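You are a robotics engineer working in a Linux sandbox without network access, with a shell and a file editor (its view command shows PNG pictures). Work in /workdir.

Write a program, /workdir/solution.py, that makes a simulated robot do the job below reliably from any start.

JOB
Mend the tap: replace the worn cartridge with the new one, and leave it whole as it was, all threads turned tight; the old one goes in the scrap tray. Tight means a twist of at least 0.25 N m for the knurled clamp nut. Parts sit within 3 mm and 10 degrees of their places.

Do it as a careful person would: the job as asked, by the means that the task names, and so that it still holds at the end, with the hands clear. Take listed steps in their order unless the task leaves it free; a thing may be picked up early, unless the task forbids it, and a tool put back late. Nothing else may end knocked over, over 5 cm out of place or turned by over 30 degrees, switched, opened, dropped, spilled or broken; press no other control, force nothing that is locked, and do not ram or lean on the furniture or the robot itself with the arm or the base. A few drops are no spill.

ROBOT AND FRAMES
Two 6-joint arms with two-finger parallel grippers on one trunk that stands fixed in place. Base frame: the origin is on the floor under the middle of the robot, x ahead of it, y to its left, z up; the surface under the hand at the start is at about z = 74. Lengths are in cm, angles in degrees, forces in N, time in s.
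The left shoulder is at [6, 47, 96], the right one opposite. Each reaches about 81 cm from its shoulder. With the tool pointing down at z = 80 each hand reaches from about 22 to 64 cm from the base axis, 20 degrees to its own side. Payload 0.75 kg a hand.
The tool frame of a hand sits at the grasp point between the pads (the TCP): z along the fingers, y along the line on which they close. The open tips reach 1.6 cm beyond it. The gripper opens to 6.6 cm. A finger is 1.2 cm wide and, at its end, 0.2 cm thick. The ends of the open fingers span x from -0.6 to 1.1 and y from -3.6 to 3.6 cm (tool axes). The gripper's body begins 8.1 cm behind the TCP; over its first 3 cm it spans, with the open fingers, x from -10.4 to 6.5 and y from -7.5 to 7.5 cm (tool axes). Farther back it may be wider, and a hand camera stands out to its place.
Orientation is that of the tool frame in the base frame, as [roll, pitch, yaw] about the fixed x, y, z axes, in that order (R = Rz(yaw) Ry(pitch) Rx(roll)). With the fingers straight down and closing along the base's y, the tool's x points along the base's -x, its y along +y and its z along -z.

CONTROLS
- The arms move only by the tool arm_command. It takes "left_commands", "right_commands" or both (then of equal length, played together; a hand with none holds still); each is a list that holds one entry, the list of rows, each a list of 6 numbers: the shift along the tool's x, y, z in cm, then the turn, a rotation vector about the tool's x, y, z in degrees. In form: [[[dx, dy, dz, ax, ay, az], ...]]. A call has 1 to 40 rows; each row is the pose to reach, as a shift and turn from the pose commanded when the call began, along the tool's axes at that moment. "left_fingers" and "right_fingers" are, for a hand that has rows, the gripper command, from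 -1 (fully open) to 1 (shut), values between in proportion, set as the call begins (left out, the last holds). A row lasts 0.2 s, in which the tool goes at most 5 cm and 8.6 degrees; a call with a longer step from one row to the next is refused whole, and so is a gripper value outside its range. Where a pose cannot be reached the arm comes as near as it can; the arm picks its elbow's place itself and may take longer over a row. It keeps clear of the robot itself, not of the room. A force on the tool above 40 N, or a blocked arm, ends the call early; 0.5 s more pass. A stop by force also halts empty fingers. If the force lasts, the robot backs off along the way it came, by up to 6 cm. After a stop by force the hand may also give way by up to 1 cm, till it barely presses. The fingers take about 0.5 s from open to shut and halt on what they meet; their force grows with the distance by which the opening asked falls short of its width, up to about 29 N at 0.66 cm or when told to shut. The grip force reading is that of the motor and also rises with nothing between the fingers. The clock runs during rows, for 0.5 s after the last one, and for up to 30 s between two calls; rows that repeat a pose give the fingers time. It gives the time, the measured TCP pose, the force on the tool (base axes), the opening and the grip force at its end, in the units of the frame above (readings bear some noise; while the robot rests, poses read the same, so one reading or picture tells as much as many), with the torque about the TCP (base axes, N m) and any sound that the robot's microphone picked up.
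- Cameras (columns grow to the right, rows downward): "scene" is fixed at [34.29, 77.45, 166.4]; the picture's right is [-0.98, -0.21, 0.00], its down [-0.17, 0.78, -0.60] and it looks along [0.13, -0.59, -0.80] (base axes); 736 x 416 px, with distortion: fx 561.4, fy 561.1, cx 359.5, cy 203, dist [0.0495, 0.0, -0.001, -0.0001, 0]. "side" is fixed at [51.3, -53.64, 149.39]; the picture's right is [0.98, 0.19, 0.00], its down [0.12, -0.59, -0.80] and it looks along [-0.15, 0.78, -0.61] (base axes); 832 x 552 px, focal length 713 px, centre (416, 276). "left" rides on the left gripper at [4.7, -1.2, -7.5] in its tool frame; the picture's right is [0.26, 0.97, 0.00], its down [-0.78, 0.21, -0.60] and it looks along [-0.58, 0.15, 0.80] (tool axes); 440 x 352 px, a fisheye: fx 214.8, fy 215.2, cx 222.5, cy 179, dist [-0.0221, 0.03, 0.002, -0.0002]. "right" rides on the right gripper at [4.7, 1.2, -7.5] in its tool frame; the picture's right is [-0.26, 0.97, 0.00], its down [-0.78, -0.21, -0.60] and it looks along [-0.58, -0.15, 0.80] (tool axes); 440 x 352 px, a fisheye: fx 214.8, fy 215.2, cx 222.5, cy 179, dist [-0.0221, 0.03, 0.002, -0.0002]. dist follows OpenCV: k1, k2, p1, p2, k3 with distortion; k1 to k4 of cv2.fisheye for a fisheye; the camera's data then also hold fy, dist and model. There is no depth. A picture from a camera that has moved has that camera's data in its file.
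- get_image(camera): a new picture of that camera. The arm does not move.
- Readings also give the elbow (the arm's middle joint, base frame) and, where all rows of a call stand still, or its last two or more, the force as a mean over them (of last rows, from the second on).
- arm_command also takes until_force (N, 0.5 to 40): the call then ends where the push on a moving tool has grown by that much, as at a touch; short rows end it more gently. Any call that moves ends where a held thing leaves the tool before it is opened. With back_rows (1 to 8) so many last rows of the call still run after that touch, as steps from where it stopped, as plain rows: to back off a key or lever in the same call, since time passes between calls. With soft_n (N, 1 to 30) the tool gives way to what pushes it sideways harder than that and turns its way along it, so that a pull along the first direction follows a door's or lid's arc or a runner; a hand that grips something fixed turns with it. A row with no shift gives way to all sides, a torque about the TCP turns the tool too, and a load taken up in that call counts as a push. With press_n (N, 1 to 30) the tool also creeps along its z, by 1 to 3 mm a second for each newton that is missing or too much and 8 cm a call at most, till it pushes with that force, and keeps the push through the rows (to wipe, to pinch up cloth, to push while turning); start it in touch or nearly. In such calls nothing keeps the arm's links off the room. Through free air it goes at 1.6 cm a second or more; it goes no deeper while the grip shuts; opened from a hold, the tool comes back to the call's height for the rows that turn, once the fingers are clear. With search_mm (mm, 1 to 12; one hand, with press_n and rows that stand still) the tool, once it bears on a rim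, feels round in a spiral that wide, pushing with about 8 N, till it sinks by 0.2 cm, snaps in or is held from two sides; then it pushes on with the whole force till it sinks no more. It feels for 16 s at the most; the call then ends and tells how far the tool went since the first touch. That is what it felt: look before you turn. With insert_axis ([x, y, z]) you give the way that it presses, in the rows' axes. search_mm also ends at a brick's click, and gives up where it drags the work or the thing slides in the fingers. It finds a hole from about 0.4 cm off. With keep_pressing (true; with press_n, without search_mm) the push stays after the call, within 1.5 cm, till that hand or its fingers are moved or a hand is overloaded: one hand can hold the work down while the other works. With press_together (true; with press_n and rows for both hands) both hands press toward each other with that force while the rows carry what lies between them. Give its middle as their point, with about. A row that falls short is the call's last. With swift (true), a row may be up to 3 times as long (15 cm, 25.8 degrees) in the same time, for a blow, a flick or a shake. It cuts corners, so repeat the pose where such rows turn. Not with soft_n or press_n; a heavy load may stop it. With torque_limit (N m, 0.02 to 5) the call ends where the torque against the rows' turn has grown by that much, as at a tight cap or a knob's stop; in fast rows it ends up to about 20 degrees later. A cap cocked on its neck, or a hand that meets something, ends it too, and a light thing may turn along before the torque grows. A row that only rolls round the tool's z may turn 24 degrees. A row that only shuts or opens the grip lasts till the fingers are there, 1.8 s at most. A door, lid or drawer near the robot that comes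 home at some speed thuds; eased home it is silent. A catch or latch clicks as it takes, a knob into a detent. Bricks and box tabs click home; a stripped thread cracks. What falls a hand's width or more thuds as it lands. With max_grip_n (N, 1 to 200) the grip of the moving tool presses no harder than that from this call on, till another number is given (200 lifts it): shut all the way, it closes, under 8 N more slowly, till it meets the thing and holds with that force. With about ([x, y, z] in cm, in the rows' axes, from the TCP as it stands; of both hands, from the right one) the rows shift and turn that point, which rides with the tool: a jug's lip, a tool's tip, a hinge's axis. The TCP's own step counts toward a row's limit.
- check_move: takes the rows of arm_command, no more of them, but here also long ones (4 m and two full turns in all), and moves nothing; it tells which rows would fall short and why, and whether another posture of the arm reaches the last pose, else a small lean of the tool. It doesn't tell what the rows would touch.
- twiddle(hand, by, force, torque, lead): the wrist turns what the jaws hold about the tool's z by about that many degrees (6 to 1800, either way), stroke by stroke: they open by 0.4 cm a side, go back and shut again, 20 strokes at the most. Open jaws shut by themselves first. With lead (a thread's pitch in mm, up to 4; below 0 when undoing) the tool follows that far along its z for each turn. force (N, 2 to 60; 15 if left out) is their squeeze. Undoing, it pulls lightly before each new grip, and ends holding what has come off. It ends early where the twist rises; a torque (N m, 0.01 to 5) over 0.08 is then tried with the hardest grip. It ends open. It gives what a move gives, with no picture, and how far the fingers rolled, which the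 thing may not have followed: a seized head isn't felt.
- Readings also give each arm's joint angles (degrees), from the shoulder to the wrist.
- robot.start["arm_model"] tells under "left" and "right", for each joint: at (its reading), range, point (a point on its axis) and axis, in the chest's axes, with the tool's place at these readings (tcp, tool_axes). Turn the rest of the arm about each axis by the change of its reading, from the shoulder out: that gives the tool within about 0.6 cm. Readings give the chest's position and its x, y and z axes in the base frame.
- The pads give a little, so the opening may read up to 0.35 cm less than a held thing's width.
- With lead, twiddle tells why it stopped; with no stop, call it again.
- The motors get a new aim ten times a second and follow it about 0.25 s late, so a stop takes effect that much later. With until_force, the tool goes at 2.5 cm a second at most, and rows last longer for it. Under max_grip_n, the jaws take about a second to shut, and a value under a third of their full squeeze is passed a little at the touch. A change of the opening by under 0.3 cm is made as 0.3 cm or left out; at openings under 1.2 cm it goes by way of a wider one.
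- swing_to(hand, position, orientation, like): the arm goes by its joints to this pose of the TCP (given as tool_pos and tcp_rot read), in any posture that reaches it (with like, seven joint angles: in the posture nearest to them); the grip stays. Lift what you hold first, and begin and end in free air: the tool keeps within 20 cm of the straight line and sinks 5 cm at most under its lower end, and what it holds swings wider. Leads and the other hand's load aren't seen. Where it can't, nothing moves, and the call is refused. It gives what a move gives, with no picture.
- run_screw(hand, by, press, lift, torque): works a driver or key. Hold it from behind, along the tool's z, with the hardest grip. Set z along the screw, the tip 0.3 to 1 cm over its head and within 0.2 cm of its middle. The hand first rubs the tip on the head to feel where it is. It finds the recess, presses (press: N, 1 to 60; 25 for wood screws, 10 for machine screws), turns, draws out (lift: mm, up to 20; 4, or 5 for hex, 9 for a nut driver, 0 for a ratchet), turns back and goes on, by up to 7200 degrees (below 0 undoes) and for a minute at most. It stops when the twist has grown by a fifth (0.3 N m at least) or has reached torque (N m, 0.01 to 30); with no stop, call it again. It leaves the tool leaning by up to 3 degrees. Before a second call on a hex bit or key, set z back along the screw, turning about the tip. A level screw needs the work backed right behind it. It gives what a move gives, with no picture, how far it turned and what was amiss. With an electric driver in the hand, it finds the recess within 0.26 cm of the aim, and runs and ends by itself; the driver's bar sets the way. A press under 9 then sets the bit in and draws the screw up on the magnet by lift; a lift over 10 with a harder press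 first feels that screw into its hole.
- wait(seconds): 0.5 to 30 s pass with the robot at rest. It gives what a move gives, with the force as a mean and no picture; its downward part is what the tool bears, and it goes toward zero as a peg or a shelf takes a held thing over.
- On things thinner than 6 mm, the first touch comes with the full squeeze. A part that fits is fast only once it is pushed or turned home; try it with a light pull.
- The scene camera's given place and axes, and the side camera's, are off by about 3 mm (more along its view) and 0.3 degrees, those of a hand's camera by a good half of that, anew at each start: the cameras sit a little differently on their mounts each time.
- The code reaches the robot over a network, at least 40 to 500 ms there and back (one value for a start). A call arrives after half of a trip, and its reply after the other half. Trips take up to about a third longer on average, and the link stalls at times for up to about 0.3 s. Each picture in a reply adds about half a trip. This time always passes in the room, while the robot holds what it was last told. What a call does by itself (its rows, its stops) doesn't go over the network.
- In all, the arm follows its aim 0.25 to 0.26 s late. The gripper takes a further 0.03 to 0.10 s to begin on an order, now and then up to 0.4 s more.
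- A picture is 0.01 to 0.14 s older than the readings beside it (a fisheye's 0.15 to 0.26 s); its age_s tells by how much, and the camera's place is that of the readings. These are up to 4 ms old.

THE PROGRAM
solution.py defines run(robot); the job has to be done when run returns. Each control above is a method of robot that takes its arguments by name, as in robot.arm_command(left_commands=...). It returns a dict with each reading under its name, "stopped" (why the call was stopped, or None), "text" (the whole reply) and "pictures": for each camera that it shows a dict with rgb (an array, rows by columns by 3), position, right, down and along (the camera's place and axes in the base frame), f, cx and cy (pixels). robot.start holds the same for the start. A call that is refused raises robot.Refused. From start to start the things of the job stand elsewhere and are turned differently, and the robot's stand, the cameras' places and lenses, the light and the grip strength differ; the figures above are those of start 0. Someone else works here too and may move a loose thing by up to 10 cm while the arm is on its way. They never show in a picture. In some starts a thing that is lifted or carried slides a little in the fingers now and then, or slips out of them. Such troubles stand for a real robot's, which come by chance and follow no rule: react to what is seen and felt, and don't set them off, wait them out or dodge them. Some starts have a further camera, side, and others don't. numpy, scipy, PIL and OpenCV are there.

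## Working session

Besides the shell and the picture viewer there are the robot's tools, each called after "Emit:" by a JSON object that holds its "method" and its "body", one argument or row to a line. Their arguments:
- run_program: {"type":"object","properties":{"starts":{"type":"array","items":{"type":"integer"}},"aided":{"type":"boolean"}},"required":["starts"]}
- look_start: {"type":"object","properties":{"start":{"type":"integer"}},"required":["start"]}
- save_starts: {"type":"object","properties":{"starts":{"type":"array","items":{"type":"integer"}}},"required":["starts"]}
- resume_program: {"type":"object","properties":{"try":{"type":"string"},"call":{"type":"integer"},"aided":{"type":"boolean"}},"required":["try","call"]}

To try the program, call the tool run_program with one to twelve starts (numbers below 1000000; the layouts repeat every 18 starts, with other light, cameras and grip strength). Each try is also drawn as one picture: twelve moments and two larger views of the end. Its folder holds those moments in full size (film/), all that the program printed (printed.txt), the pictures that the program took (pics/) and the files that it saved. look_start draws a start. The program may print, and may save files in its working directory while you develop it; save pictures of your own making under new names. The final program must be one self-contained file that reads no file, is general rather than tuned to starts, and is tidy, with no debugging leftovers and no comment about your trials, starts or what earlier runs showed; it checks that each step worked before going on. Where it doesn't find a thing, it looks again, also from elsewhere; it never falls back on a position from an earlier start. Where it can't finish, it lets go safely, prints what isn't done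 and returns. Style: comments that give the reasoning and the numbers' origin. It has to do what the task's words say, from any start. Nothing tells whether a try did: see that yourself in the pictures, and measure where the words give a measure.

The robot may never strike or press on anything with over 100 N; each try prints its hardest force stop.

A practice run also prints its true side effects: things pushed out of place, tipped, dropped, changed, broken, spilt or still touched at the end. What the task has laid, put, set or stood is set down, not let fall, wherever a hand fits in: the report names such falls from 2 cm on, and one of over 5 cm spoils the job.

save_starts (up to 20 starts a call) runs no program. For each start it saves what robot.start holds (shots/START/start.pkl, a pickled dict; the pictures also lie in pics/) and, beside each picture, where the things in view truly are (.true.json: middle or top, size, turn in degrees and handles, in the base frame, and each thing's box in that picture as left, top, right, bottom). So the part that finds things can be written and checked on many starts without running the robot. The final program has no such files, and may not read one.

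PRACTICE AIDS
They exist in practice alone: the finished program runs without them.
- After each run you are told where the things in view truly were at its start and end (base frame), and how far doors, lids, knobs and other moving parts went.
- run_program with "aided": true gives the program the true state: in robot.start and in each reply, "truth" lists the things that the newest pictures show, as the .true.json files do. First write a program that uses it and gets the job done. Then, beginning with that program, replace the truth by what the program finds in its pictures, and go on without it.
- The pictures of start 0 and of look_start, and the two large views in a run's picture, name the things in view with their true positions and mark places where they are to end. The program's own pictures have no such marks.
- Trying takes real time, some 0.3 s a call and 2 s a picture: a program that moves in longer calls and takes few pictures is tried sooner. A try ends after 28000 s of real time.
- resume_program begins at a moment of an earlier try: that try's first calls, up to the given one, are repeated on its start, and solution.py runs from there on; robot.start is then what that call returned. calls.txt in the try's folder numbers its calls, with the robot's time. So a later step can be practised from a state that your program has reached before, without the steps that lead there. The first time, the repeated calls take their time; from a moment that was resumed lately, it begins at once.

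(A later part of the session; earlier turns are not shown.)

View /workdir/v/a.png

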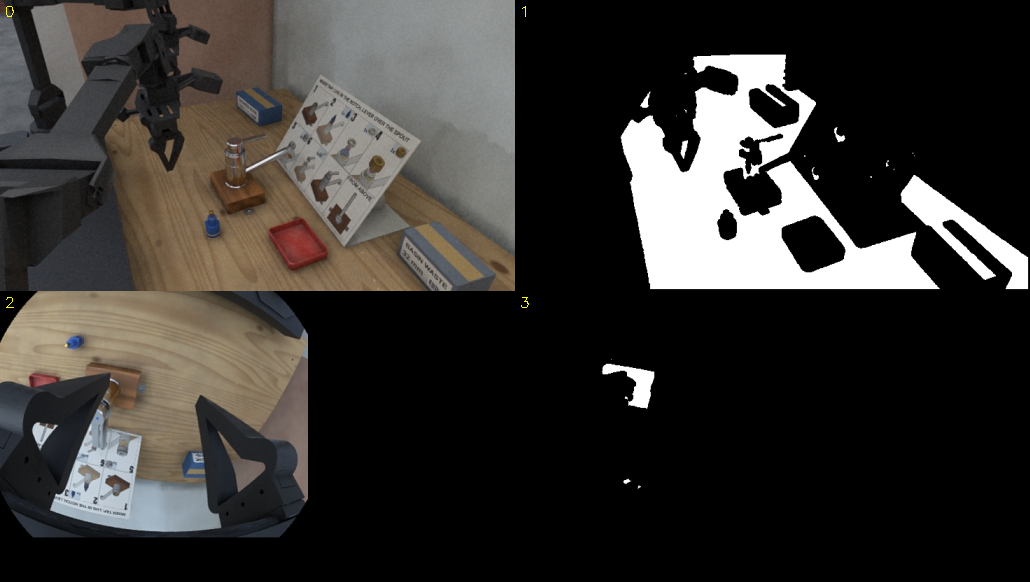

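```bash
cd /workdir; ls; ls src dev; cat src/a_head.py src/b_camera.py src/c_bench.py
```

```text
dev
pics
runs
shots
solution.py
src
start0
v
dev:
base0.py
base1.py
cam.py
e1.py
e2.py
e3.py
e4.py
e5.py
e6.py
e7.py
kin.py
lib.py
mk.sh
mont.py
reg0.py
showlog.py
t1.py
t2.py
t3.py
t4.py
t5.py
t6.py
t7.py

src:
a_head.py
b_camera.py
c_bench.py
"""Replace the worn cartridge of a mixer tap.

The leaflet gives the stack from below: cartridge (lug in the notch), pressure ring, clamp nut,
shroud, lever (over the spout).  The left hand takes the stack off, stands the parts on the
bench and puts them back.  A cartridge that lies, or has to go, beyond its reach is passed on
by way of a spot on the bench that both hands reach.

The fits leave under a millimetre of play, while the arms' readings are off by millimetres and
degrees.  So the true pose of a hand is measured: the grain of the bench, seen by the fixed
camera, is a map, and each picture of a hand's camera is matched to it.  All places below are
in that map's frame (close to the base frame), in cm and degrees.
"""
import copy

import cv2
import numpy as np
from scipy.ndimage import gaussian_filter1d, map_coordinates
from scipy.optimize import least_squares
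from scipy.spatial.transform import Rotation

BENCH_Z = 74.0
UP = np.array([0.0, 0.0, 1.0])


class Trouble(Exception):
    """A step did not work and cannot be put right."""


# ---------------------------------------------------------------------------------------------
# Geometry
# ---------------------------------------------------------------------------------------------

def turn(vector):
    """Rotation matrix of a rotation vector in degrees."""
    return Rotation.from_rotvec(np.array(vector, float), degrees=True).as_matrix()


def turn_of(matrix):
    """Rotation vector, in degrees, of a rotation matrix."""
    return Rotation.from_matrix(matrix).as_rotvec(degrees=True)


def unit(v):
    return v / (np.linalg.norm(v, axis=-1, keepdims=True) + 1e-12)


def swing(a, b):
    """The smallest rotation that takes direction a to direction b."""
    axis = np.cross(a, b)
    return turn(unit(axis) * np.degrees(np.arctan2(np.linalg.norm(axis), np.dot(a, b))))


def angle_between(a, b):
    return np.degrees(np.arccos(np.clip(np.dot(unit(a), unit(b)), -1, 1)))


def wrap(angle):
    return (angle + 180) % 360 - 180


def bearing(v):
    return np.degrees(np.arctan2(v[1], v[0]))


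def heading(angle):
    return np.array([np.cos(np.radians(angle)), np.sin(np.radians(angle)), 0.0])


def at_height(place, z):
    return np.array([place[0], place[1], z], float)


def apart(a, b):
    """Level distance between two places."""
    return float(np.hypot(a[0] - b[0], a[1] - b[1]))


def tool_rot(yaw, lean=0.0):
    """Fingers down, leaning ahead by `lean`.  At yaw 0 the camera is on the robot's side."""
    return turn([0, 0, yaw]) @ turn([0, -lean, 0]) @ np.diag([-1.0, 1.0, -1.0])


# ---------------------------------------------------------------------------------------------
# Pictures
# ---------------------------------------------------------------------------------------------

def blur(image, sigma):
    return cv2.GaussianBlur(image, (0, 0), sigma)


def disc(radius):
    return cv2.getStructuringElement(cv2.MORPH_ELLIPSE, (2 * int(radius) + 1,) * 2)


class View:
    """One picture, with the lens and the pose (p, R) of its camera."""

    def __init__(self, picture):
        self.rgb = np.asarray(picture["rgb"])
        self.height, self.width = self.rgb.shape[:2]
        self.p = np.array(picture["position"], float)
        u, _, vt = np.linalg.svd(np.array([picture[k] for k in ("right", "down", "along")]).T)
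        self.R = u @ vt
        self.focal = np.array([picture["f"], picture.get("fy", picture["f"])], float)
        self.centre = np.array([picture["cx"], picture["cy"]], float)
        self.fisheye = picture.get("model") == "fisheye"
        self.k = np.array(picture.get("dist", np.zeros(5)), float)
        self._tint = None

    def placed(self, p, R):
        """The same picture with another pose of the camera."""
        other = copy.copy(self)
        other.p, other.R = np.array(p, float), R
        return other

    def _bend(self, theta):
        t, k = theta ** 2, self.k
        return 1 + t * (k[0] + t * (k[1] + t * (k[2] + t * k[3])))

    def _distort(self, a, b):
        k, r2 = self.k, a * a + b * b
        gain = 1 + r2 * (k[0] + r2 * (k[1] + r2 * k[4]))
        return (a * gain + 2 * k[2] * a * b + k[3] * (r2 + 2 * a * a),
                b * gain + k[2] * (r2 + 2 * b * b) + 2 * k[3] * a * b)

    def project(self, points):
        q = (np.asarray(points, float) - self.p) @ self.R
        x, y, z = q[..., 0], q[..., 1], q[..., 2]
        if self.fisheye:
            r = np.hypot(x, y) + 1e-9
            theta = np.arctan2(r, z)
            gain = theta * self._bend(theta) / r
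            a, b = x * gain, y * gain
        else:
            z = np.maximum(z, 1e-3)
            a, b = self._distort(x / z, y / z)
        return np.stack([a, b], -1) * self.focal + self.centre

    def rays(self, pixels):
        q = (np.asarray(pixels, float) - self.centre) / self.focal
        a, b = q[..., 0], q[..., 1]
        if self.fisheye:
            r = theta = np.hypot(a, b) + 1e-9
            for _ in range(6):
                theta = r / self._bend(theta)
            rays = np.stack([np.sin(theta) * a / r, np.sin(theta) * b / r, np.cos(theta)], -1)
        else:
            x, y = a, b
            for _ in range(6):
                da, db = self._distort(x, y)
                x, y = x + a - da, y + b - db
            rays = unit(np.stack([x, y, np.ones_like(x)], -1))
        return rays @ self.R.T

    def hit(self, pixels, z):
        """Where the rays of these pixels meet the level z (far away, if they don't)."""
        d = self.rays(pixels)
        return self.p + d * ((z - self.p[2]) / np.minimum(d[..., 2:], -1e-3))

    def pixels(self):
        return np.stack(np.meshgrid(np.arange(self.width), np.arange(self.height)), -1)

    def shows(self, pixels, margin=3):
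        """Whether pixels lie in the picture; a fisheye's corners are dark from 1.09 f on."""
        u, v = pixels[..., 0], pixels[..., 1]
        inside = (u > margin) & (u < self.width - margin) & (v > margin) & (v < self.height - margin)
        if self.fisheye:
            inside &= np.linalg.norm((pixels - self.centre) / self.focal, axis=-1) < 1.06
        return inside

    def sample(self, image, points, how=cv2.INTER_LINEAR):
        """The values of an image of this view at a 2-D array of points."""
        uv = self.project(points).astype(np.float32)
        return cv2.remap(image, uv[..., 0], uv[..., 1], how)

    def tint(self):
        """Redness log(r/g), yellowness log(g/b) and lightness log(g), less those of the bench.

        Measured against the bench, they don't depend on the camera's gain or colour cast.
        """
        if self._tint is None:
            log = np.log(blur(self.rgb.astype(np.float32), 0.7) + 4)
            tint = np.dstack([log[..., 0] - log[..., 1], log[..., 1] - log[..., 2], log[..., 1]])
            spot = self.hit(self.pixels(), BENCH_Z)
            near = (np.abs(spot[..., 0] - 43) < 25) & (np.abs(spot[..., 1] - 15) < 50)
            wood = (near & (tint[..., 0] > 0.08) & (tint[..., 0] < 0.55) & (tint[..., 1] > 0.25)
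                    & (tint[..., 2] > np.log(50)))
            self._tint = tint - np.median(tint[wood] if wood.sum() > 500 else tint.reshape(-1, 3), 0)
        return self._tint


def level_grid(centre, z, half, step):
    """A square of points at the level z; rows run along x, columns along y."""
    s = np.arange(-round(half / step), round(half / step) + 1) * step
    x, y = np.meshgrid(centre[0] + s, centre[1] + s, indexing="ij")
    return np.dstack([x, y, np.full_like(x, z)])


def find_edges(view, image, points, tangents, reach, signed=False):
    """Look across the picture of a contour, `reach` pixels to either side, for the best edge.

    Gives the edges' pixels, the contour's normals and the edges' steepness.  With `signed`,
    only edges count that get lighter toward the contour's left.
    """
    uv = view.project(points)
    along = unit(view.project(points + 1e-3 * tangents) - uv)
    normal = np.c_[along[:, 1], -along[:, 0]]
    s = np.arange(-reach - 2, reach + 2.01, 0.25)
    line = uv[:, None] + s[None, :, None] * normal[:, None]
    slopes = np.array([gaussian_filter1d(map_coordinates(
        channel, [line[..., 1], line[..., 0]], order=1, mode="nearest"), 3, axis=1, order=1) * 4
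        for channel in np.moveaxis(np.atleast_3d(image), 2, 0)])
    steep = slopes.mean(0) if signed else np.sqrt((slopes ** 2).mean(0))
    # Only true peaks count, and of two like ones the nearer.
    peak = (steep >= np.roll(steep, 1, 1)) & (steep > np.roll(steep, -1, 1)) & (np.abs(s) <= reach)
    best = (steep * peak * (1 - 0.5 * (s / reach) ** 2)).argmax(1)
    rows = np.arange(len(uv))
    return uv + s[best, None] * normal, normal, (steep * peak)[rows, best] * view.shows(uv)


# ---------------------------------------------------------------------------------------------
# The bench as a map
# ---------------------------------------------------------------------------------------------

def band_pass(image, mask, fine, coarse):
    """Keep the detail between two scales (pixels), from the masked pixels alone."""
    def mean(sigma):
        return blur(image * mask, sigma) / (blur(mask, sigma) + 1e-4)
    return (mean(fine) - mean(coarse)) * mask


class Bench:
    """The grain of the bench from above, and the matching of pictures to it."""

    STEP = 0.125                # cm a cell: about a hand camera's pixel from working height

    def __init__(self):
        x, y = np.meshgrid(np.arange(16, 92, self.STEP), np.arange(-44, 76, self.STEP), indexing="ij")
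        self.points = np.dstack([x, y, np.full_like(x, BENCH_Z)])
        self.views = []
        self.hidden = np.zeros((0, 4))      # balls (x, y, z, radius) that may mirror the wood
        self.rebuild()

    def wood(self, view):
        """The picture's log lightness, and the mask of what has the bench's colour."""
        red, yellow, light = np.moveaxis(view.tint(), 2, 0)
        rays = view.rays(view.pixels())
        usable = (light > -0.9) & (rays[..., 2] < -0.3) & view.shows(view.pixels(), 1)
        plain = usable & (np.abs(red) < 0.1) & (np.abs(yellow) < 0.2)
        # Knots are redder, as the tap's block is, but under 4.5 cm across.
        brown = usable & ~plain & (red > 0) & (red < 0.4) & (np.abs(yellow) < 0.25)
        count, labels, stats, middles = cv2.connectedComponentsWithStats((~plain).astype(np.uint8))
        size = stats[:, 2:4].max(1) * np.linalg.norm(view.hit(middles, BENCH_Z) - view.p, axis=1)
        share = np.bincount(labels.ravel(), brown.ravel(), count) / np.maximum(stats[:, 4], 1)
        mask = plain | ((size / view.focal[0] < 4.5) & (share > 0.95))[labels]
        for ball in self.hidden:
            way = ball[:3] - view.p
            mask &= rays @ unit(way) < np.sqrt(max(0, 1 - ball[3] ** 2 / (way @ way)))
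        return (np.log(view.rgb.astype(np.float32).mean(2) + 4),
                cv2.erode(mask.astype(np.uint8), disc(2)).astype(np.float32))

    @staticmethod
    def flatten(view, image, mask, points):
        return (view.sample(image, points, cv2.INTER_CUBIC),
                (view.sample(mask, points) > 0.99).astype(np.float32))

    def rebuild(self):
        views, self.views = self.views, []
        self.total = np.zeros(self.points.shape[:2], np.float32)
        self.weight = np.zeros_like(self.total)
        for view in views:
            self.add(view)

    def add(self, view):
        """Blend a picture of known pose into the map; finer pixels count for more."""
        image, mask = self.flatten(view, *self.wood(view), self.points)
        distance = np.linalg.norm(self.points - view.p, axis=2)
        cells_a_pixel = distance ** 2 / (view.p[2] - BENCH_Z) / view.focal[0] / self.STEP
        weight = (mask / (1 + cells_a_pixel ** 2)).astype(np.float32)
        self.total += weight * band_pass(image, mask, 0.3, 2.0 / self.STEP)
        self.weight += weight
        self.views.append(view)

    def rescale(self, factor, about):
        """Stretch the map's frame about a point of the bench."""
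        self.views = [v.placed(about + factor * (v.p - about), v.R) for v in self.views]
        self.rebuild()

    def is_bare(self, place, radius):
        """Whether the pictures showed nothing but wood round this place."""
        near = np.hypot(self.points[..., 0] - place[0], self.points[..., 1] - place[1]) < radius
        return near.any() and (self.weight[near] > 0).mean() > 0.97

    def _layer(self, view, skip):
        """The part of the map that a camera may see, with every skip-th cell."""
        reach = 1.5 * (view.p[2] - BENCH_Z) + 4
        middle = view.hit(view.centre, BENCH_Z) * 0.5 + view.p * 0.5
        if not view.fisheye:
            middle, reach = self.points.mean((0, 1)), 100
        low, high = [np.maximum(0, (middle[:2] + d - self.points[0, 0, :2]) / self.STEP).astype(int)
                     for d in (-reach, reach)]
        part = np.s_[low[0]:high[0]:skip, low[1]:high[1]:skip]
        grain = self.total / (self.weight + 1e-9)
        return (self.points[part], blur(grain, 0.4 * skip)[part],
                (self.weight[part] > 0).astype(np.float32))

    def _refine(self, view, picture, layer, scales, rounds, prior):
        """Gauss-Newton on the camera's pose; gives the view and the grains' correlation."""
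        points, grain, known = layer
        cell = points[1, 0, 0] - points[0, 0, 0]
        image = blur(picture[0], 0.4 * cell / self.STEP)
        start, stiffness = prior
        score = 0.0
        for _ in range(rounds):
            seen, mask = self.flatten(view, image, picture[1], points)
            mask *= known
            ok = cv2.erode(mask, disc(1)) > 0
            if ok.sum() * cell ** 2 < 60:       # less than 60 cm2 of common wood says nothing
                return view, 0.0
            a, b = [band_pass(g, mask, scales[0] / cell, scales[1] / cell) for g in (seen, grain)]
            a, b = a / a[ok].std(), b / b[ok].std()
            dx, dy = [g[ok] for g in np.gradient((a + b) / 2, cell)]
            ray = points[ok] - view.p
            pull = np.c_[dx, dy, -(dx * ray[:, 0] + dy * ray[:, 1]) / ray[:, 2]]
            jacobian = np.c_[pull, np.radians(np.cross(ray, pull))]
            misfit = (a - b)[ok]
            spread = 1.48 * np.median(np.abs(misfit)) + 0.05
            # Steep rays count most; misfits are alike over about 1 cm2, which makes one sample.
            weight = unit(ray)[:, 2] ** 2 / (1 + (misfit / (1.5 * spread)) ** 2) * (cell / spread) ** 2
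            drift = np.r_[view.p - start.p, turn_of(view.R @ start.R.T)]
            step = 1.2 * np.linalg.solve(jacobian.T @ (jacobian * weight[:, None]) + np.diag(stiffness),
                                         jacobian.T @ (weight * misfit) - stiffness * drift)
            view = view.placed(view.p + step[:3], turn(step[3:]) @ view.R)
            score = np.average(a[ok] * b[ok], weights=weight) / np.sqrt(
                np.average(a[ok] ** 2, weights=weight) * np.average(b[ok] ** 2, weights=weight))
            if np.abs(step).max() < 0.08 * cell:
                break
        return view, score

    def _guesses(self, view, picture, layer, spread):
        """The best few poses among tilts of up to `spread` degrees, each at its best shift."""
        points, grain, known = layer
        cell, slack = points[1, 0, 0] - points[0, 0, 0], 5
        target = np.pad(band_pass(grain, known, 0.6, 2.5 / cell), slack)
        image, found = blur(picture[0], 1.6), []
        tilts = np.arange(-spread, spread + 0.1, 2.0)
        for tilt in [(a, b, c) for a in tilts for b in tilts for c in (-3, 0, 3)]:
            guess = view.placed(view.p, turn(tilt) @ view.R)
            seen, mask = self.flatten(guess, image, picture[1], points)
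            seen = np.clip(band_pass(seen, mask * known, 0.6, 2.5 / cell), -0.06, 0.06)
            match = cv2.matchTemplate(target, seen, cv2.TM_CCORR) / (np.linalg.norm(seen) + 1e-6)
            i, j = np.unravel_index(match.argmax(), match.shape)
            found.append((match.max(), guess.placed(view.p + cell * np.array([i - slack, j - slack, 0]),
                                                    guess.R)))
        return [guess for _, guess in sorted(found, key=lambda f: -f[0])[:5]]

    def match(self, view, cm, degrees):
        """The view with its true pose, given one that is good to about so many cm and degrees.

        Also gives the correlation of the picture with the map: about 0.9 where they fit.
        """
        picture = self.wood(view)
        prior = view, 1 / np.repeat([cm, degrees], 3) ** 2.0
        coarse = self._layer(view, 4)
        guesses = self._guesses(view, picture, coarse, 2 * round(degrees)) if degrees >= 2 else [view]
        view, score = max((self._refine(g, picture, coarse, (0.5, 2.5), 8, prior) for g in guesses),
                          key=lambda found: found[1])
        for skip, scales in ((2, (0.25, 1.2)), (1, (0.15, 0.8)))[:2 if view.fisheye else 1]:
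            view, score = self._refine(view, picture, self._layer(view, skip), scales, 7, prior)
        return view, score
```

```bash
cd /workdir; cat dev/base1.py; cat dev/lib.py; cat dev/t6.py; cat dev/showlog.py; cat dev/mont.py
```

```text
DOWN = np.diag([-1.,1,-1])
def ori(yaw=0, pitch=0): return rv([0,0,yaw]) @ rv([0,-pitch,0]) @ DOWN
LOG=[]
class Arm:
    def __init__(s, robot, side, mp, d0):
        s.r=robot; s.side=side; s.take(robot.start); s.cp=s.p.copy(); s.cR=s.R.copy(); s.mp=mp
        c=Cam(d0['pictures'][side]); p=np.array(d0[side+'_tool_pos']); R=rpy(d0[side+'_tcp_rot'])
        s.mp_=R.T@(c.p-p); s.mR=R.T@c.R; s.dp=np.zeros(3); s.dR=np.eye(3)
    def take(s, d):
        s.d=d; s.p=np.array(d[s.side+'_tool_pos']); s.R=rpy(d[s.side+'_tcp_rot']); s.F=np.array(d[s.side+'_contact_force']); s.M=np.array(d[s.side+'_moment']); s.w=d[s.side+'_width']; s.q=np.array(d[s.side+'_joint angles'])
    def rows(s, rows, grip=None, **kw):
        a={s.side+'_commands':[[list(map(float,r)) for r in rows]]}
        if grip is not None: a[s.side+'_fingers']=grip
        d=s.r.arm_command(**a, **kw); s.take(d)
        r=np.array(rows[-1],float); s.cp=s.cp+s.cR@r[:3]; s.cR=s.cR@rv(r[3:])
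        if d['stopped'] or np.linalg.norm(s.cp-s.p)>3: s.rebase()
        return d
    def rebase(s): s.cp=s.p.copy(); s.cR=s.R.copy()
    def cmd(s, p, R=None, step=2.5, hold=1, grip=None, **kw):
        R=s.cR if R is None else R
        dp=s.cR.T@(np.asarray(p,float)-s.cp); dr=rlog(s.cR.T@R)
        n=int(min(40-hold,max(1,np.ceil(np.linalg.norm(dp)/step),np.ceil(np.linalg.norm(dr)/6))))
        return s.rows([np.r_[dp,dr]*min(1,(i+1)/n) for i in range(n+hold)], grip, **kw)
    def rel(s, dp, dr=(0,0,0), **kw):
        return s.cmd(s.cp+np.asarray(dp,float), rv(dr)@s.cR, **kw)
    @property
    def P(s): return s.p+s.dp
    @property
    def T(s): return s.dR@s.R
    def go(s, p, R=None, n=1, **kw):
        R=s.T if R is None else R
        for i in range(n): s.rel(np.asarray(p)-s.P, rlog(s.dR.T@R@s.R.T), **kw)
    def grip(s,g,**kw): return s.rows([[0]*6]*2,g,**kw)
    def show(s, tag=''):
        print(tag,'t%.1f'%s.d['time_s'],'P',s.P,'off',s.p-s.cp,'F',s.F,'M',s.M,'w',s.w,s.d[s.side+'_grasp_force'],s.d['stopped'] or '',s.d.get('sound',''))
    def look(s, tag=''):
        d=s.r.get_image(camera=s.side); c=Cam(d['pictures'][s.side])
        R=c.R@s.mR.T; p=c.p-R@s.mp_
        c.R=s.dR@c.R; c.p=p+s.dp+s.dR@R@s.mt
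        ncc,_,_=register(c,s.mp)
        if ncc>0.65:
            s.dR=c.R@s.mR.T@R.T; s.dp=c.p-s.dR@R@s.mt-p
        print('look',tag,'ncc %.2f'%ncc,s.dp,rlog(s.dR))
        LOG.append((tag,s.side,d,c.p,c.R)); s.truth=d.get('truth',[]); return c
    def tell(s,*names):
        for t in s.truth:
            if not names or any(n in t['name'] for n in names): print('   ',{k:v for k,v in t.items() if k!='box'})
def save(): pickle.dump(LOG,open('log.pkl','wb'))
def thing(d,name):
    for t in d.get('truth',[]):
        if t['name']==name: return t
def dots(c,near):
    uv=c.proj(near); f=c.rgb.astype(float); out=[]
    vv,uu=np.mgrid[:c.h,:c.w]; m=np.hypot(uu-uv[0],vv-uv[1])<30
    for sc in (f[...,0]-np.maximum(f[...,1],f[...,2])*1.5, f[...,2]-np.maximum(f[...,0],f[...,1])*1.1):
        sc=cv2.GaussianBlur(sc,(0,0),1)*m; w=np.maximum(0,sc-sc.max()*.5); out.append([(w*uu).sum()/w.sum(),(w*vv).sum()/w.sum()])
    return c.hit(np.array(out),91.5)
def roll(L,deg,dz=0,step=20,hold=1,**kw):
    n=int(np.ceil(abs(deg)/step))
    return L.rows([np.array([0,0,-dz,0,0,-deg])*min(1,(i+1)/n) for i in range(n+hold)],**kw)
def extra(d): return [l for l in d['text'].split('\n') if not l.startswith(('left','right','chest','time'))]
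def fine(L,p,R,tol=0.05,n=4):
    for i in range(n):
        e=np.asarray(p)-L.P
        if np.hypot(*e[:2])<tol and abs(e[2])<0.2: break
        L.go(p,R)
from scipy.optimize import least_squares
from scipy.ndimage import map_coordinates, gaussian_filter1d
FING=np.array([[1.04,4.32,.38],[.91,3.3,1.65],[-.09,3.27,1.58],[-.85,3.5,-.51]])
def calib(L,pic):
    P=[];T=[]
    for sy in(-1,1):
        V=FING*[1,sy,1]
        for a in range(3):
            for t in np.linspace(.15,.85,8): P.append(V[a]+t*(V[a+1]-V[a])); T.append((V[a+1]-V[a])*-sy)
    P=np.array(P);T=np.array(T); c=Cam(pic); c.R=L.mR; c.p=L.mp_.copy(); g=c.rgb.astype(float).mean(2)
    for rng in(10,5,3):
        uv=c.proj(P); t=c.proj(P+T*1e-3)-uv; t/=np.linalg.norm(t,axis=1,keepdims=True); n=np.c_[t[:,1],-t[:,0]]
        s=np.arange(-rng,rng+.01,.25); X=uv[:,None]+s[None,:,None]*n[:,None]
        gr=gaussian_filter1d(map_coordinates(g,[X[...,1],X[...,0]],order=1),3,axis=1,order=1); E=uv+s[gr.argmax(1),None]*n
        def res(x): c.p=x; return ((c.proj(P)-E)*n).sum(1)
        c.p=least_squares(res,c.p,loss='cauchy',f_scale=.5).x
    L.mt=c.p.copy(); print('mount',L.mt-L.mp_)
def std(robot,s=0):
    d0=pickle.load(open(f'/workdir/shots/{s}/start.pkl','rb'))
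    mp=make_map([Cam(d0['pictures']['scene'])])
    L=Arm(robot,'left',mp,d0); L.dp=np.array([-.37,-.75,.2]); L.dR=rv([2.7,-1,.7]); calib(L,d0['pictures']['left']); return L
def brief(L,*names):
    for t in L.truth:
        if any(n in t['name'] for n in names): print('    ',t['name'],t.get('centre'),t['size'],t['yaw'],t.get('tilt'),t.get('foot_top_z'))
import glob,pickle,json,time,sys
exec(''.join(open(f).read() for f in sorted(glob.glob('/workdir/src/*.py'))))
np.set_printoptions(precision=2, suppress=True, linewidth=160)
from mont import mont
def start(s): return pickle.load(open(f'/workdir/shots/{s}/start.pkl','rb'))
def truth(s):
    o={}
    for f in glob.glob(f'/workdir/shots/{s}/pics/*.true.json'):
        for t in json.load(open(f))['things']: o[t['name']]=t
    return o
from lib import *
ims=[]
for s in range(18):
    d=start(s); B=Bench(); B.add(View(d['pictures']['scene'])); out=[s]
    for cam in ('side','left','right'):
        v=View(d['pictures'][cam]); t=time.time(); w,sc=B.match(v,1.5,3 if cam!='side' else 2)
        dR=w.R@v.R.T; tp=np.array(d.get(cam+'_tool_pos',[45,15,74]))
        out+=[cam,'%.2f'%sc,w.p+dR@(tp-v.p)-tp,turn_of(dR).round(1),'%.1fs'%(time.time()-t)]
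        if sc>.8: B.add(w)
    print(*out)
    if s in(0,7,9,10): ims.append(cv2.cvtColor((np.clip(128+1000*B.total/(B.weight+1e-9),0,255)*(B.weight>0)).astype(np.uint8),8))
mont(ims,2,'../v/a.png',.75)
import sys,pickle,cv2
from mont import mont
L=pickle.load(open(sys.argv[1]+'/log.pkl','rb')); cols=int(sys.argv[2]); sc=float(sys.argv[3])
idx=[int(i) for i in sys.argv[4].split(',')] if len(sys.argv)>4 and sys.argv[4]!='all' else range(len(L))
crop=[int(i) for i in sys.argv[5].split(',')] if len(sys.argv)>5 else [0,0,2000,2000]
mont([L[i][2]['pictures'][L[i][1]]['rgb'][crop[1]:crop[3],crop[0]:crop[2],::-1] for i in idx],cols,'/workdir/v/a.png',sc,[f'{i} {L[i][0]}' for i in idx])
import cv2,numpy as np,sys
def mont(ims,cols,out,scale=1.0,labels=None):
    h=max(i.shape[0] for i in ims); w=max(i.shape[1] for i in ims)
    T=[]
    for k,i in enumerate(ims):
        t=np.zeros((h,w,3),np.uint8); t[:i.shape[0],:i.shape[1]]=i
        t=cv2.resize(t,None,fx=scale,fy=scale,interpolation=cv2.INTER_CUBIC if scale>1 else cv2.INTER_AREA)
        cv2.putText(t,str(labels[k] if labels else k),(4,16),0,0.5,(0,255,255),1); T.append(t)
    while len(T)%cols: T.append(np.zeros_like(T[0]))
    cv2.imwrite(out,np.vstack([np.hstack(T[i:i+cols]) for i in range(0,len(T),cols)]))
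if __name__=='__main__':
    out,cols,scale=sys.argv[1],int(sys.argv[2]),float(sys.argv[3]); fs=sys.argv[4:]
    mont([cv2.imread(f) for f in fs],cols,out,scale,[f.split('/')[-1][:-4] for f in fs])
```

View /workdir/start0/pics/000_scene.png

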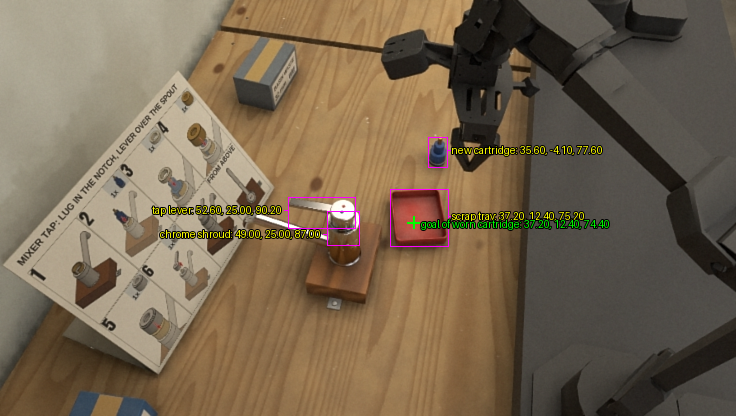

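```bash
cd /workdir; ls runs runs/*| head -120; cat dev/t7.py; cat dev/e7.py; cat dev/kin.py; cat dev/mk.sh; ls shots/0 shots/0/pics; cat shots/0/pics/*scene.true.json
```

```text
runs:
002_start0
003_start0
004_start0
005_start1
005_start15
005_start4
006_start0
007_start0
008_start0

runs/002_start0:
calls.txt
film
film.png
log.pkl
pics
printed.txt
solution.py

runs/003_start0:
calls.txt
film
film.png
log.pkl
pics
printed.txt
solution.py

runs/004_start0:
calls.txt
film
film.png
log.pkl
pics
printed.txt
solution.py

runs/005_start1:
calls.txt
film
film.png
hyst.pkl
log.pkl
pics
printed.txt
solution.py

runs/005_start15:
calls.txt
film
film.png
hyst.pkl
log.pkl
pics
printed.txt
solution.py

runs/005_start4:
calls.txt
film
film.png
hyst.pkl
log.pkl
pics
printed.txt
solution.py

runs/006_start0:
calls.txt
film
film.png
log.pkl
pics
printed.txt
solution.py

runs/007_start0:
calls.txt
film
film.png
log.pkl
pics
printed.txt
solution.py

runs/008_start0:
calls.txt
film
film.png
log.pkl
pics
printed.txt
solution.py
from lib import *
ims=[]
for s in range(18):
  d=start(s); o=[]
  for cam in ('scene','left','right'):
    v=View(d['pictures'][cam]); t=v.tint(); log=np.log(blur(v.rgb.astype(np.float32), 0.7) + 4)
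    o.append(np.array([log[0,0,0]-log[0,0,1],log[0,0,1]-log[0,0,2],np.exp(log[0,0,1]-t[0,0,2])+t[0,0,2]])-t[0,0])
    if s==16 and cam!='right': ims+=[v.rgb[...,::-1],cv2.cvtColor(np.uint8(Bench().wood(v)[1]*255),8)]
  print(s,*o)
mont(ims,2,'../v/a.png',.7)
def run(robot):
  try:
    L=std(robot); tap=np.array([48.61,24.27,0])
    L.look('y')
    L.go(tap+[0.2,0,89.2],ori()); fine(L,tap+[0.2,0,88.4],ori()); L.look('pre'); L.show()
    L.grip(1,max_grip_n=15); L.show('grip'); L.look('ring grip'); brief(L,'ring','worn')
    L.go(tap+[0.2,0,91.5],step=.5); L.show(); L.go(tap+[0.2,0,95],step=1); L.look('ring up'); brief(L,'worn','ring')
    spot=np.array([33,34,0])
    L.go(spot+[0,0,95],ori()); L.go(spot+[0,0,78],ori()); L.look('ring low'); brief(L,'ring')
    L.go(spot+[0,0,74.5],ori(),until_force=4,step=0.4); L.show('down')
    L.grip(-1); L.rel([0,0,6]); L.look('ring left'); brief(L,'ring')
    L.go(spot+[0,0,95],ori()); L.go(tap+[-7,0,92],ori()); L.look('stem');L.go(tap+[0,0,94],ori()); L.look('stem');L.go(tap+[0,0,90],ori()); L.look('stem')
    fine(L,tap+[0.1,0,88.6],ori()); L.grip(1,max_grip_n=200); L.show('grip'); L.look('cart grip'); brief(L,'worn')
    for i in range(6): L.rel([0,0,.7],step=.4); L.show('pull')
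    L.go(tap+[0,0,96],step=1); L.look('cart up'); brief(L,'worn')
    spot=np.array([37,25,0])
    L.go(spot+[0,0,96],ori()); L.go(spot+[0,0,82],ori()); L.look('cart low'); brief(L,'worn')
    L.go(spot+[0,0,77],ori(),until_force=4,step=0.4); L.show('down')
    L.grip(-1); L.rel([0,0,6]); L.look('cart left'); brief(L,'worn')
    L.go(spot+[-6,0,83],ori()); L.look('cart side')
    L.go(spot+[0,0,93],ori());L.go(tap+[-6,0,88],ori()); L.look('seat');L.go(tap+[0,0,89],ori()); L.look('seat');L.go(tap+[4.5,0,91],ori()); L.look('seat');L.go(tap+[0,0,92],ori()); roll(L,-170); L.look('seat'); roll(L,170)
    n=np.array([35.2,-4.8,0]); L.go(n+[0,5,92],ori()); L.go(n+[-1,2,84],ori(-45));L.look('new'); L.go(n+[0,0.5,83],ori(-130));L.look('new'); brief(L,'new')
  finally: save()
from cam import *
def fk(m,q):
    R=np.eye(3); t=np.zeros(3); ax=[]; pt=[]
    for j in range(7):
        a=np.array(m['axis'][j]); p=np.array(m['point'][j])+[0,0,96]
        if not a.any(): continue
        ax.append(R@a); pt.append(R@p+t)
        Q=rv(a*(q[j]-m['at'][j])); t=t+R@(p-Q@p); R=R@Q
    p=R@(np.array(m['tcp'])+[0,0,96])+t
    J=np.array([np.r_[np.cross(a,p-o)*np.pi/180,a] for a,o in zip(ax,pt)]).T
    return p,R@np.array(m['tool_axes']).T,J
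#!/bin/bash
cd /workdir/dev; cat cam.py <(grep -v '^from cam' reg0.py) base1.py $1 > ../solution.py
shots/0:
pics
start.pkl

shots/0/pics:
000_left.json
000_left.png
000_left.true.json
000_right.json
000_right.png
000_right.true.json
000_scene.json
000_scene.png
000_scene.true.json
000_side.json
000_side.png
000_side.true.json
{"time_s": 0.0, "things": [{"name": "new cartridge", "centre": [35.6, -4.1, 77.6], "size": [3.5, 3.8, 7.3], "yaw": 40.0, "tilt": 0, "foot_top_z": [74.0, 81.3], "box": [428, 137, 447, 167]}, {"name": "chrome shroud", "centre": [49.0, 25.0, 87.0], "size": [5.5, 5.5, 3.8], "yaw": -90.0, "tilt": 0, "foot_top_z": [85.1, 88.8], "box": [327, 211, 359, 245]}, {"name": "tap lever", "centre": [52.6, 25.0, 90.2], "size": [4.2, 11.3, 2.6], "yaw": -90.0, "tilt": 0, "foot_top_z": [88.9, 91.5], "box": [288, 197, 355, 228]}, {"name": "mixer scrap", "top": [37.2, 12.4, 74.4], "size": [11.4, 9.4], "yaw": -74.0}, {"name": "scrap tray", "centre": [37.2, 12.4, 75.2], "size": [12.0, 10.0, 2.5], "yaw": -74.0, "tilt": 0, "foot_top_z": [74.0, 76.5], "box": [390, 189, 448, 246]}]}
```

```bash
cd /workdir/dev; python3 showlog.py ../runs/008_start0 5 0.9 all; cat ../runs/008_start0/printed.txt | cut -c1-200 | head -80
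```

```text
mount [0.05 0.2  0.  ]
look y ncc 0.73 [-0.39 -0.73  0.21] [ 2.73 -1.05  0.85]
look pre ncc 0.70 [-0.43 -0.83  0.21] [ 2.7  -0.98  0.62]
 t210.2 P [48.77 24.12 88.31] off [-0.05 -0.13 -0.17] F [ 1.8 -1.   1. ] M [ 0.07  0.07 -0.02] w 6.55 0.0  
grip t213.5 P [48.76 24.17 88.22] off [-0.06 -0.08 -0.26] F [ 1.8 -1.8  3.7] M [ 0.21  0.1  -0.01] w 4.05 13.4  
look ring grip ncc 0.71 [-0.4  -0.77  0.21] [ 2.72 -0.97  0.68]
     pressure ring [49.0, 25.0, 87.1] [3.7, 3.7, 1.0] -89.0 1 [86.6, 87.7]
     worn cartridge [48.8, 25.0, 87.0] [3.5, 3.8, 7.3] -90.0 1 [83.3, 90.7]
 t216.9 P [48.4  24.25 89.99] off [-0.47 -0.1  -1.77] F [ 2.4 -1.6 -2.8] M [-0.05 -0.12  0.01] w 3.67 12.6  
look ring up ncc 0.83 [-0.34 -0.71  0.27] [ 2.95 -1.09  1.3 ]
     pressure ring [49.5, 25.2, 93.7] [3.7, 3.7, 1.0] -90.0 1 [93.2, 94.3]
     worn cartridge [48.8, 25.0, 87.0] [3.5, 3.8, 7.3] -90.0 1 [83.3, 90.7]
look ring low ncc 0.86 [-0.68 -0.79  0.15] [ 1.62 -0.32 -0.92]
     pressure ring [33.6, 34.7, 77.2] [3.7, 3.7, 1.0] -93.0 4 [76.6, 77.9]
down t229.0 P [32.58 34.21 75.81] off [0. 0. 0.] F [-0.9 -0.1  0.2] M [ 0.   -0.12 -0.05] w 3.67 12.8 stopped in row 9 (left hand): the force on the tool changed by as much as was asked; the commanded
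look ring left ncc 0.65 [-0.68 -0.79  0.15] [ 1.62 -0.32 -0.92]
     pressure ring [33.1, 34.9, 74.5] [3.7, 3.7, 1.0] -92.0 0 [74.0, 75.0]
look stem ncc 0.72 [-0.37 -0.68  0.28] [ 2.49 -1.19  0.61]
look stem ncc 0.76 [-0.35 -0.73  0.28] [ 2.78 -1.1   1.16]
look stem ncc 0.71 [-0.37 -0.73  0.23] [ 2.7  -1.02  0.84]
grip t250.0 P [48.77 24.25 88.63] off [-0.16 -0.16 -0.22] F [ 2.4 -0.8  5.4] M [ 0.22  0.14 -0.02] w 2.08 28.7  
look cart grip ncc 0.77 [-0.4  -0.83  0.19] [ 2.76 -1.    0.73]
     worn cartridge [48.9, 25.0, 87.0] [3.5, 3.8, 7.3] -90.0 0 [83.3, 90.6]
pull t252.3 P [48.72 24.16 88.61] off [-0.18 -0.15 -0.9 ] F [ 2.  -0.6 -6.6] M [-0.15 -0.32  0.02] w 2.08 28.9  
pull t253.8 P [48.63 24.17 88.84] off [-0.27 -0.14 -1.37] F [  2.5  -1.6 -11.7] M [-0.12 -0.3   0.03] w 2.08 28.9  
pull t255.3 P [48.63 24.15 89.21] off [-0.27 -0.16 -1.7 ] F [  2.4  -1.4 -11.8] M [-0.13 -0.34  0.02] w 2.08 29.5  
pull t256.8 P [48.59 24.15 89.52] off [-0.31 -0.16 -2.09] F [  5.9  -3.5 -12.8] M [-0.16 -0.38  0.03] w 2.08 29.1  
pull t258.2 P [48.57 24.14 90.02] off [-0.33 -0.17 -2.29] F [  5.5  -3.3 -10.9] M [-0.18 -0.27  0.04] w 2.08 28.9  
pull t259.7 P [48.5  24.17 91.49] off [-0.4  -0.14 -1.52] F [ 1.1 -0.2 -3.5] M [-0.11 -0.08  0.02] w 2.08 29.2  
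look cart up ncc 0.83 [-0.31 -0.73  0.25] [ 2.9  -1.01  1.35]
     worn cartridge [49.0, 25.1, 94.3] [3.5, 3.8, 7.3] -90.0 3 [90.5, 98.0]
look cart low ncc 0.65 [-0.55 -0.73  0.17] [ 2.04 -0.92 -0.32]
     worn cartridge [37.1, 25.8, 81.3] [3.5, 3.8, 7.3] -92.0 6 [77.4, 85.1]
down t271.1 P [36.85 25.24 79.32] off [0. 0. 0.] F [-1.   1.3  0.3] M [-0.06 -0.07  0.06] w 2.08 28.8 stopped in row 11 (left hand): the force on the tool changed by as much as was asked; the commande
look cart left ncc 0.63 [-0.55 -0.73  0.17] [ 2.04 -0.92 -0.32]
     worn cartridge [37.3, 25.9, 77.6] [3.5, 3.8, 7.3] -91.0 0 [74.0, 81.3]
look cart side ncc 0.54 [-0.55 -0.73  0.17] [ 2.04 -0.92 -0.32]
look seat ncc 0.73 [-0.41 -0.71  0.24] [ 2.48 -1.13  0.38]
look seat ncc 0.70 [-0.38 -0.76  0.2 ] [ 2.69 -0.99  0.73]
look seat ncc 0.69 [-0.36 -0.75  0.21] [ 2.86 -0.94  1.21]
look seat ncc 0.78 [-0.27 -0.88  0.2 ] [ 3.   -0.86  0.96]
look new ncc 0.86 [-0.48 -1.11  0.32] [ 1.78 -2.16  1.45]
look new ncc 0.86 [-0.48 -1.1   0.31] [ 1.78 -2.16  1.46]
     new cartridge [35.6, -4.1, 77.6] [3.5, 3.8, 7.3] 40.0 0 [74.0, 81.3]
```

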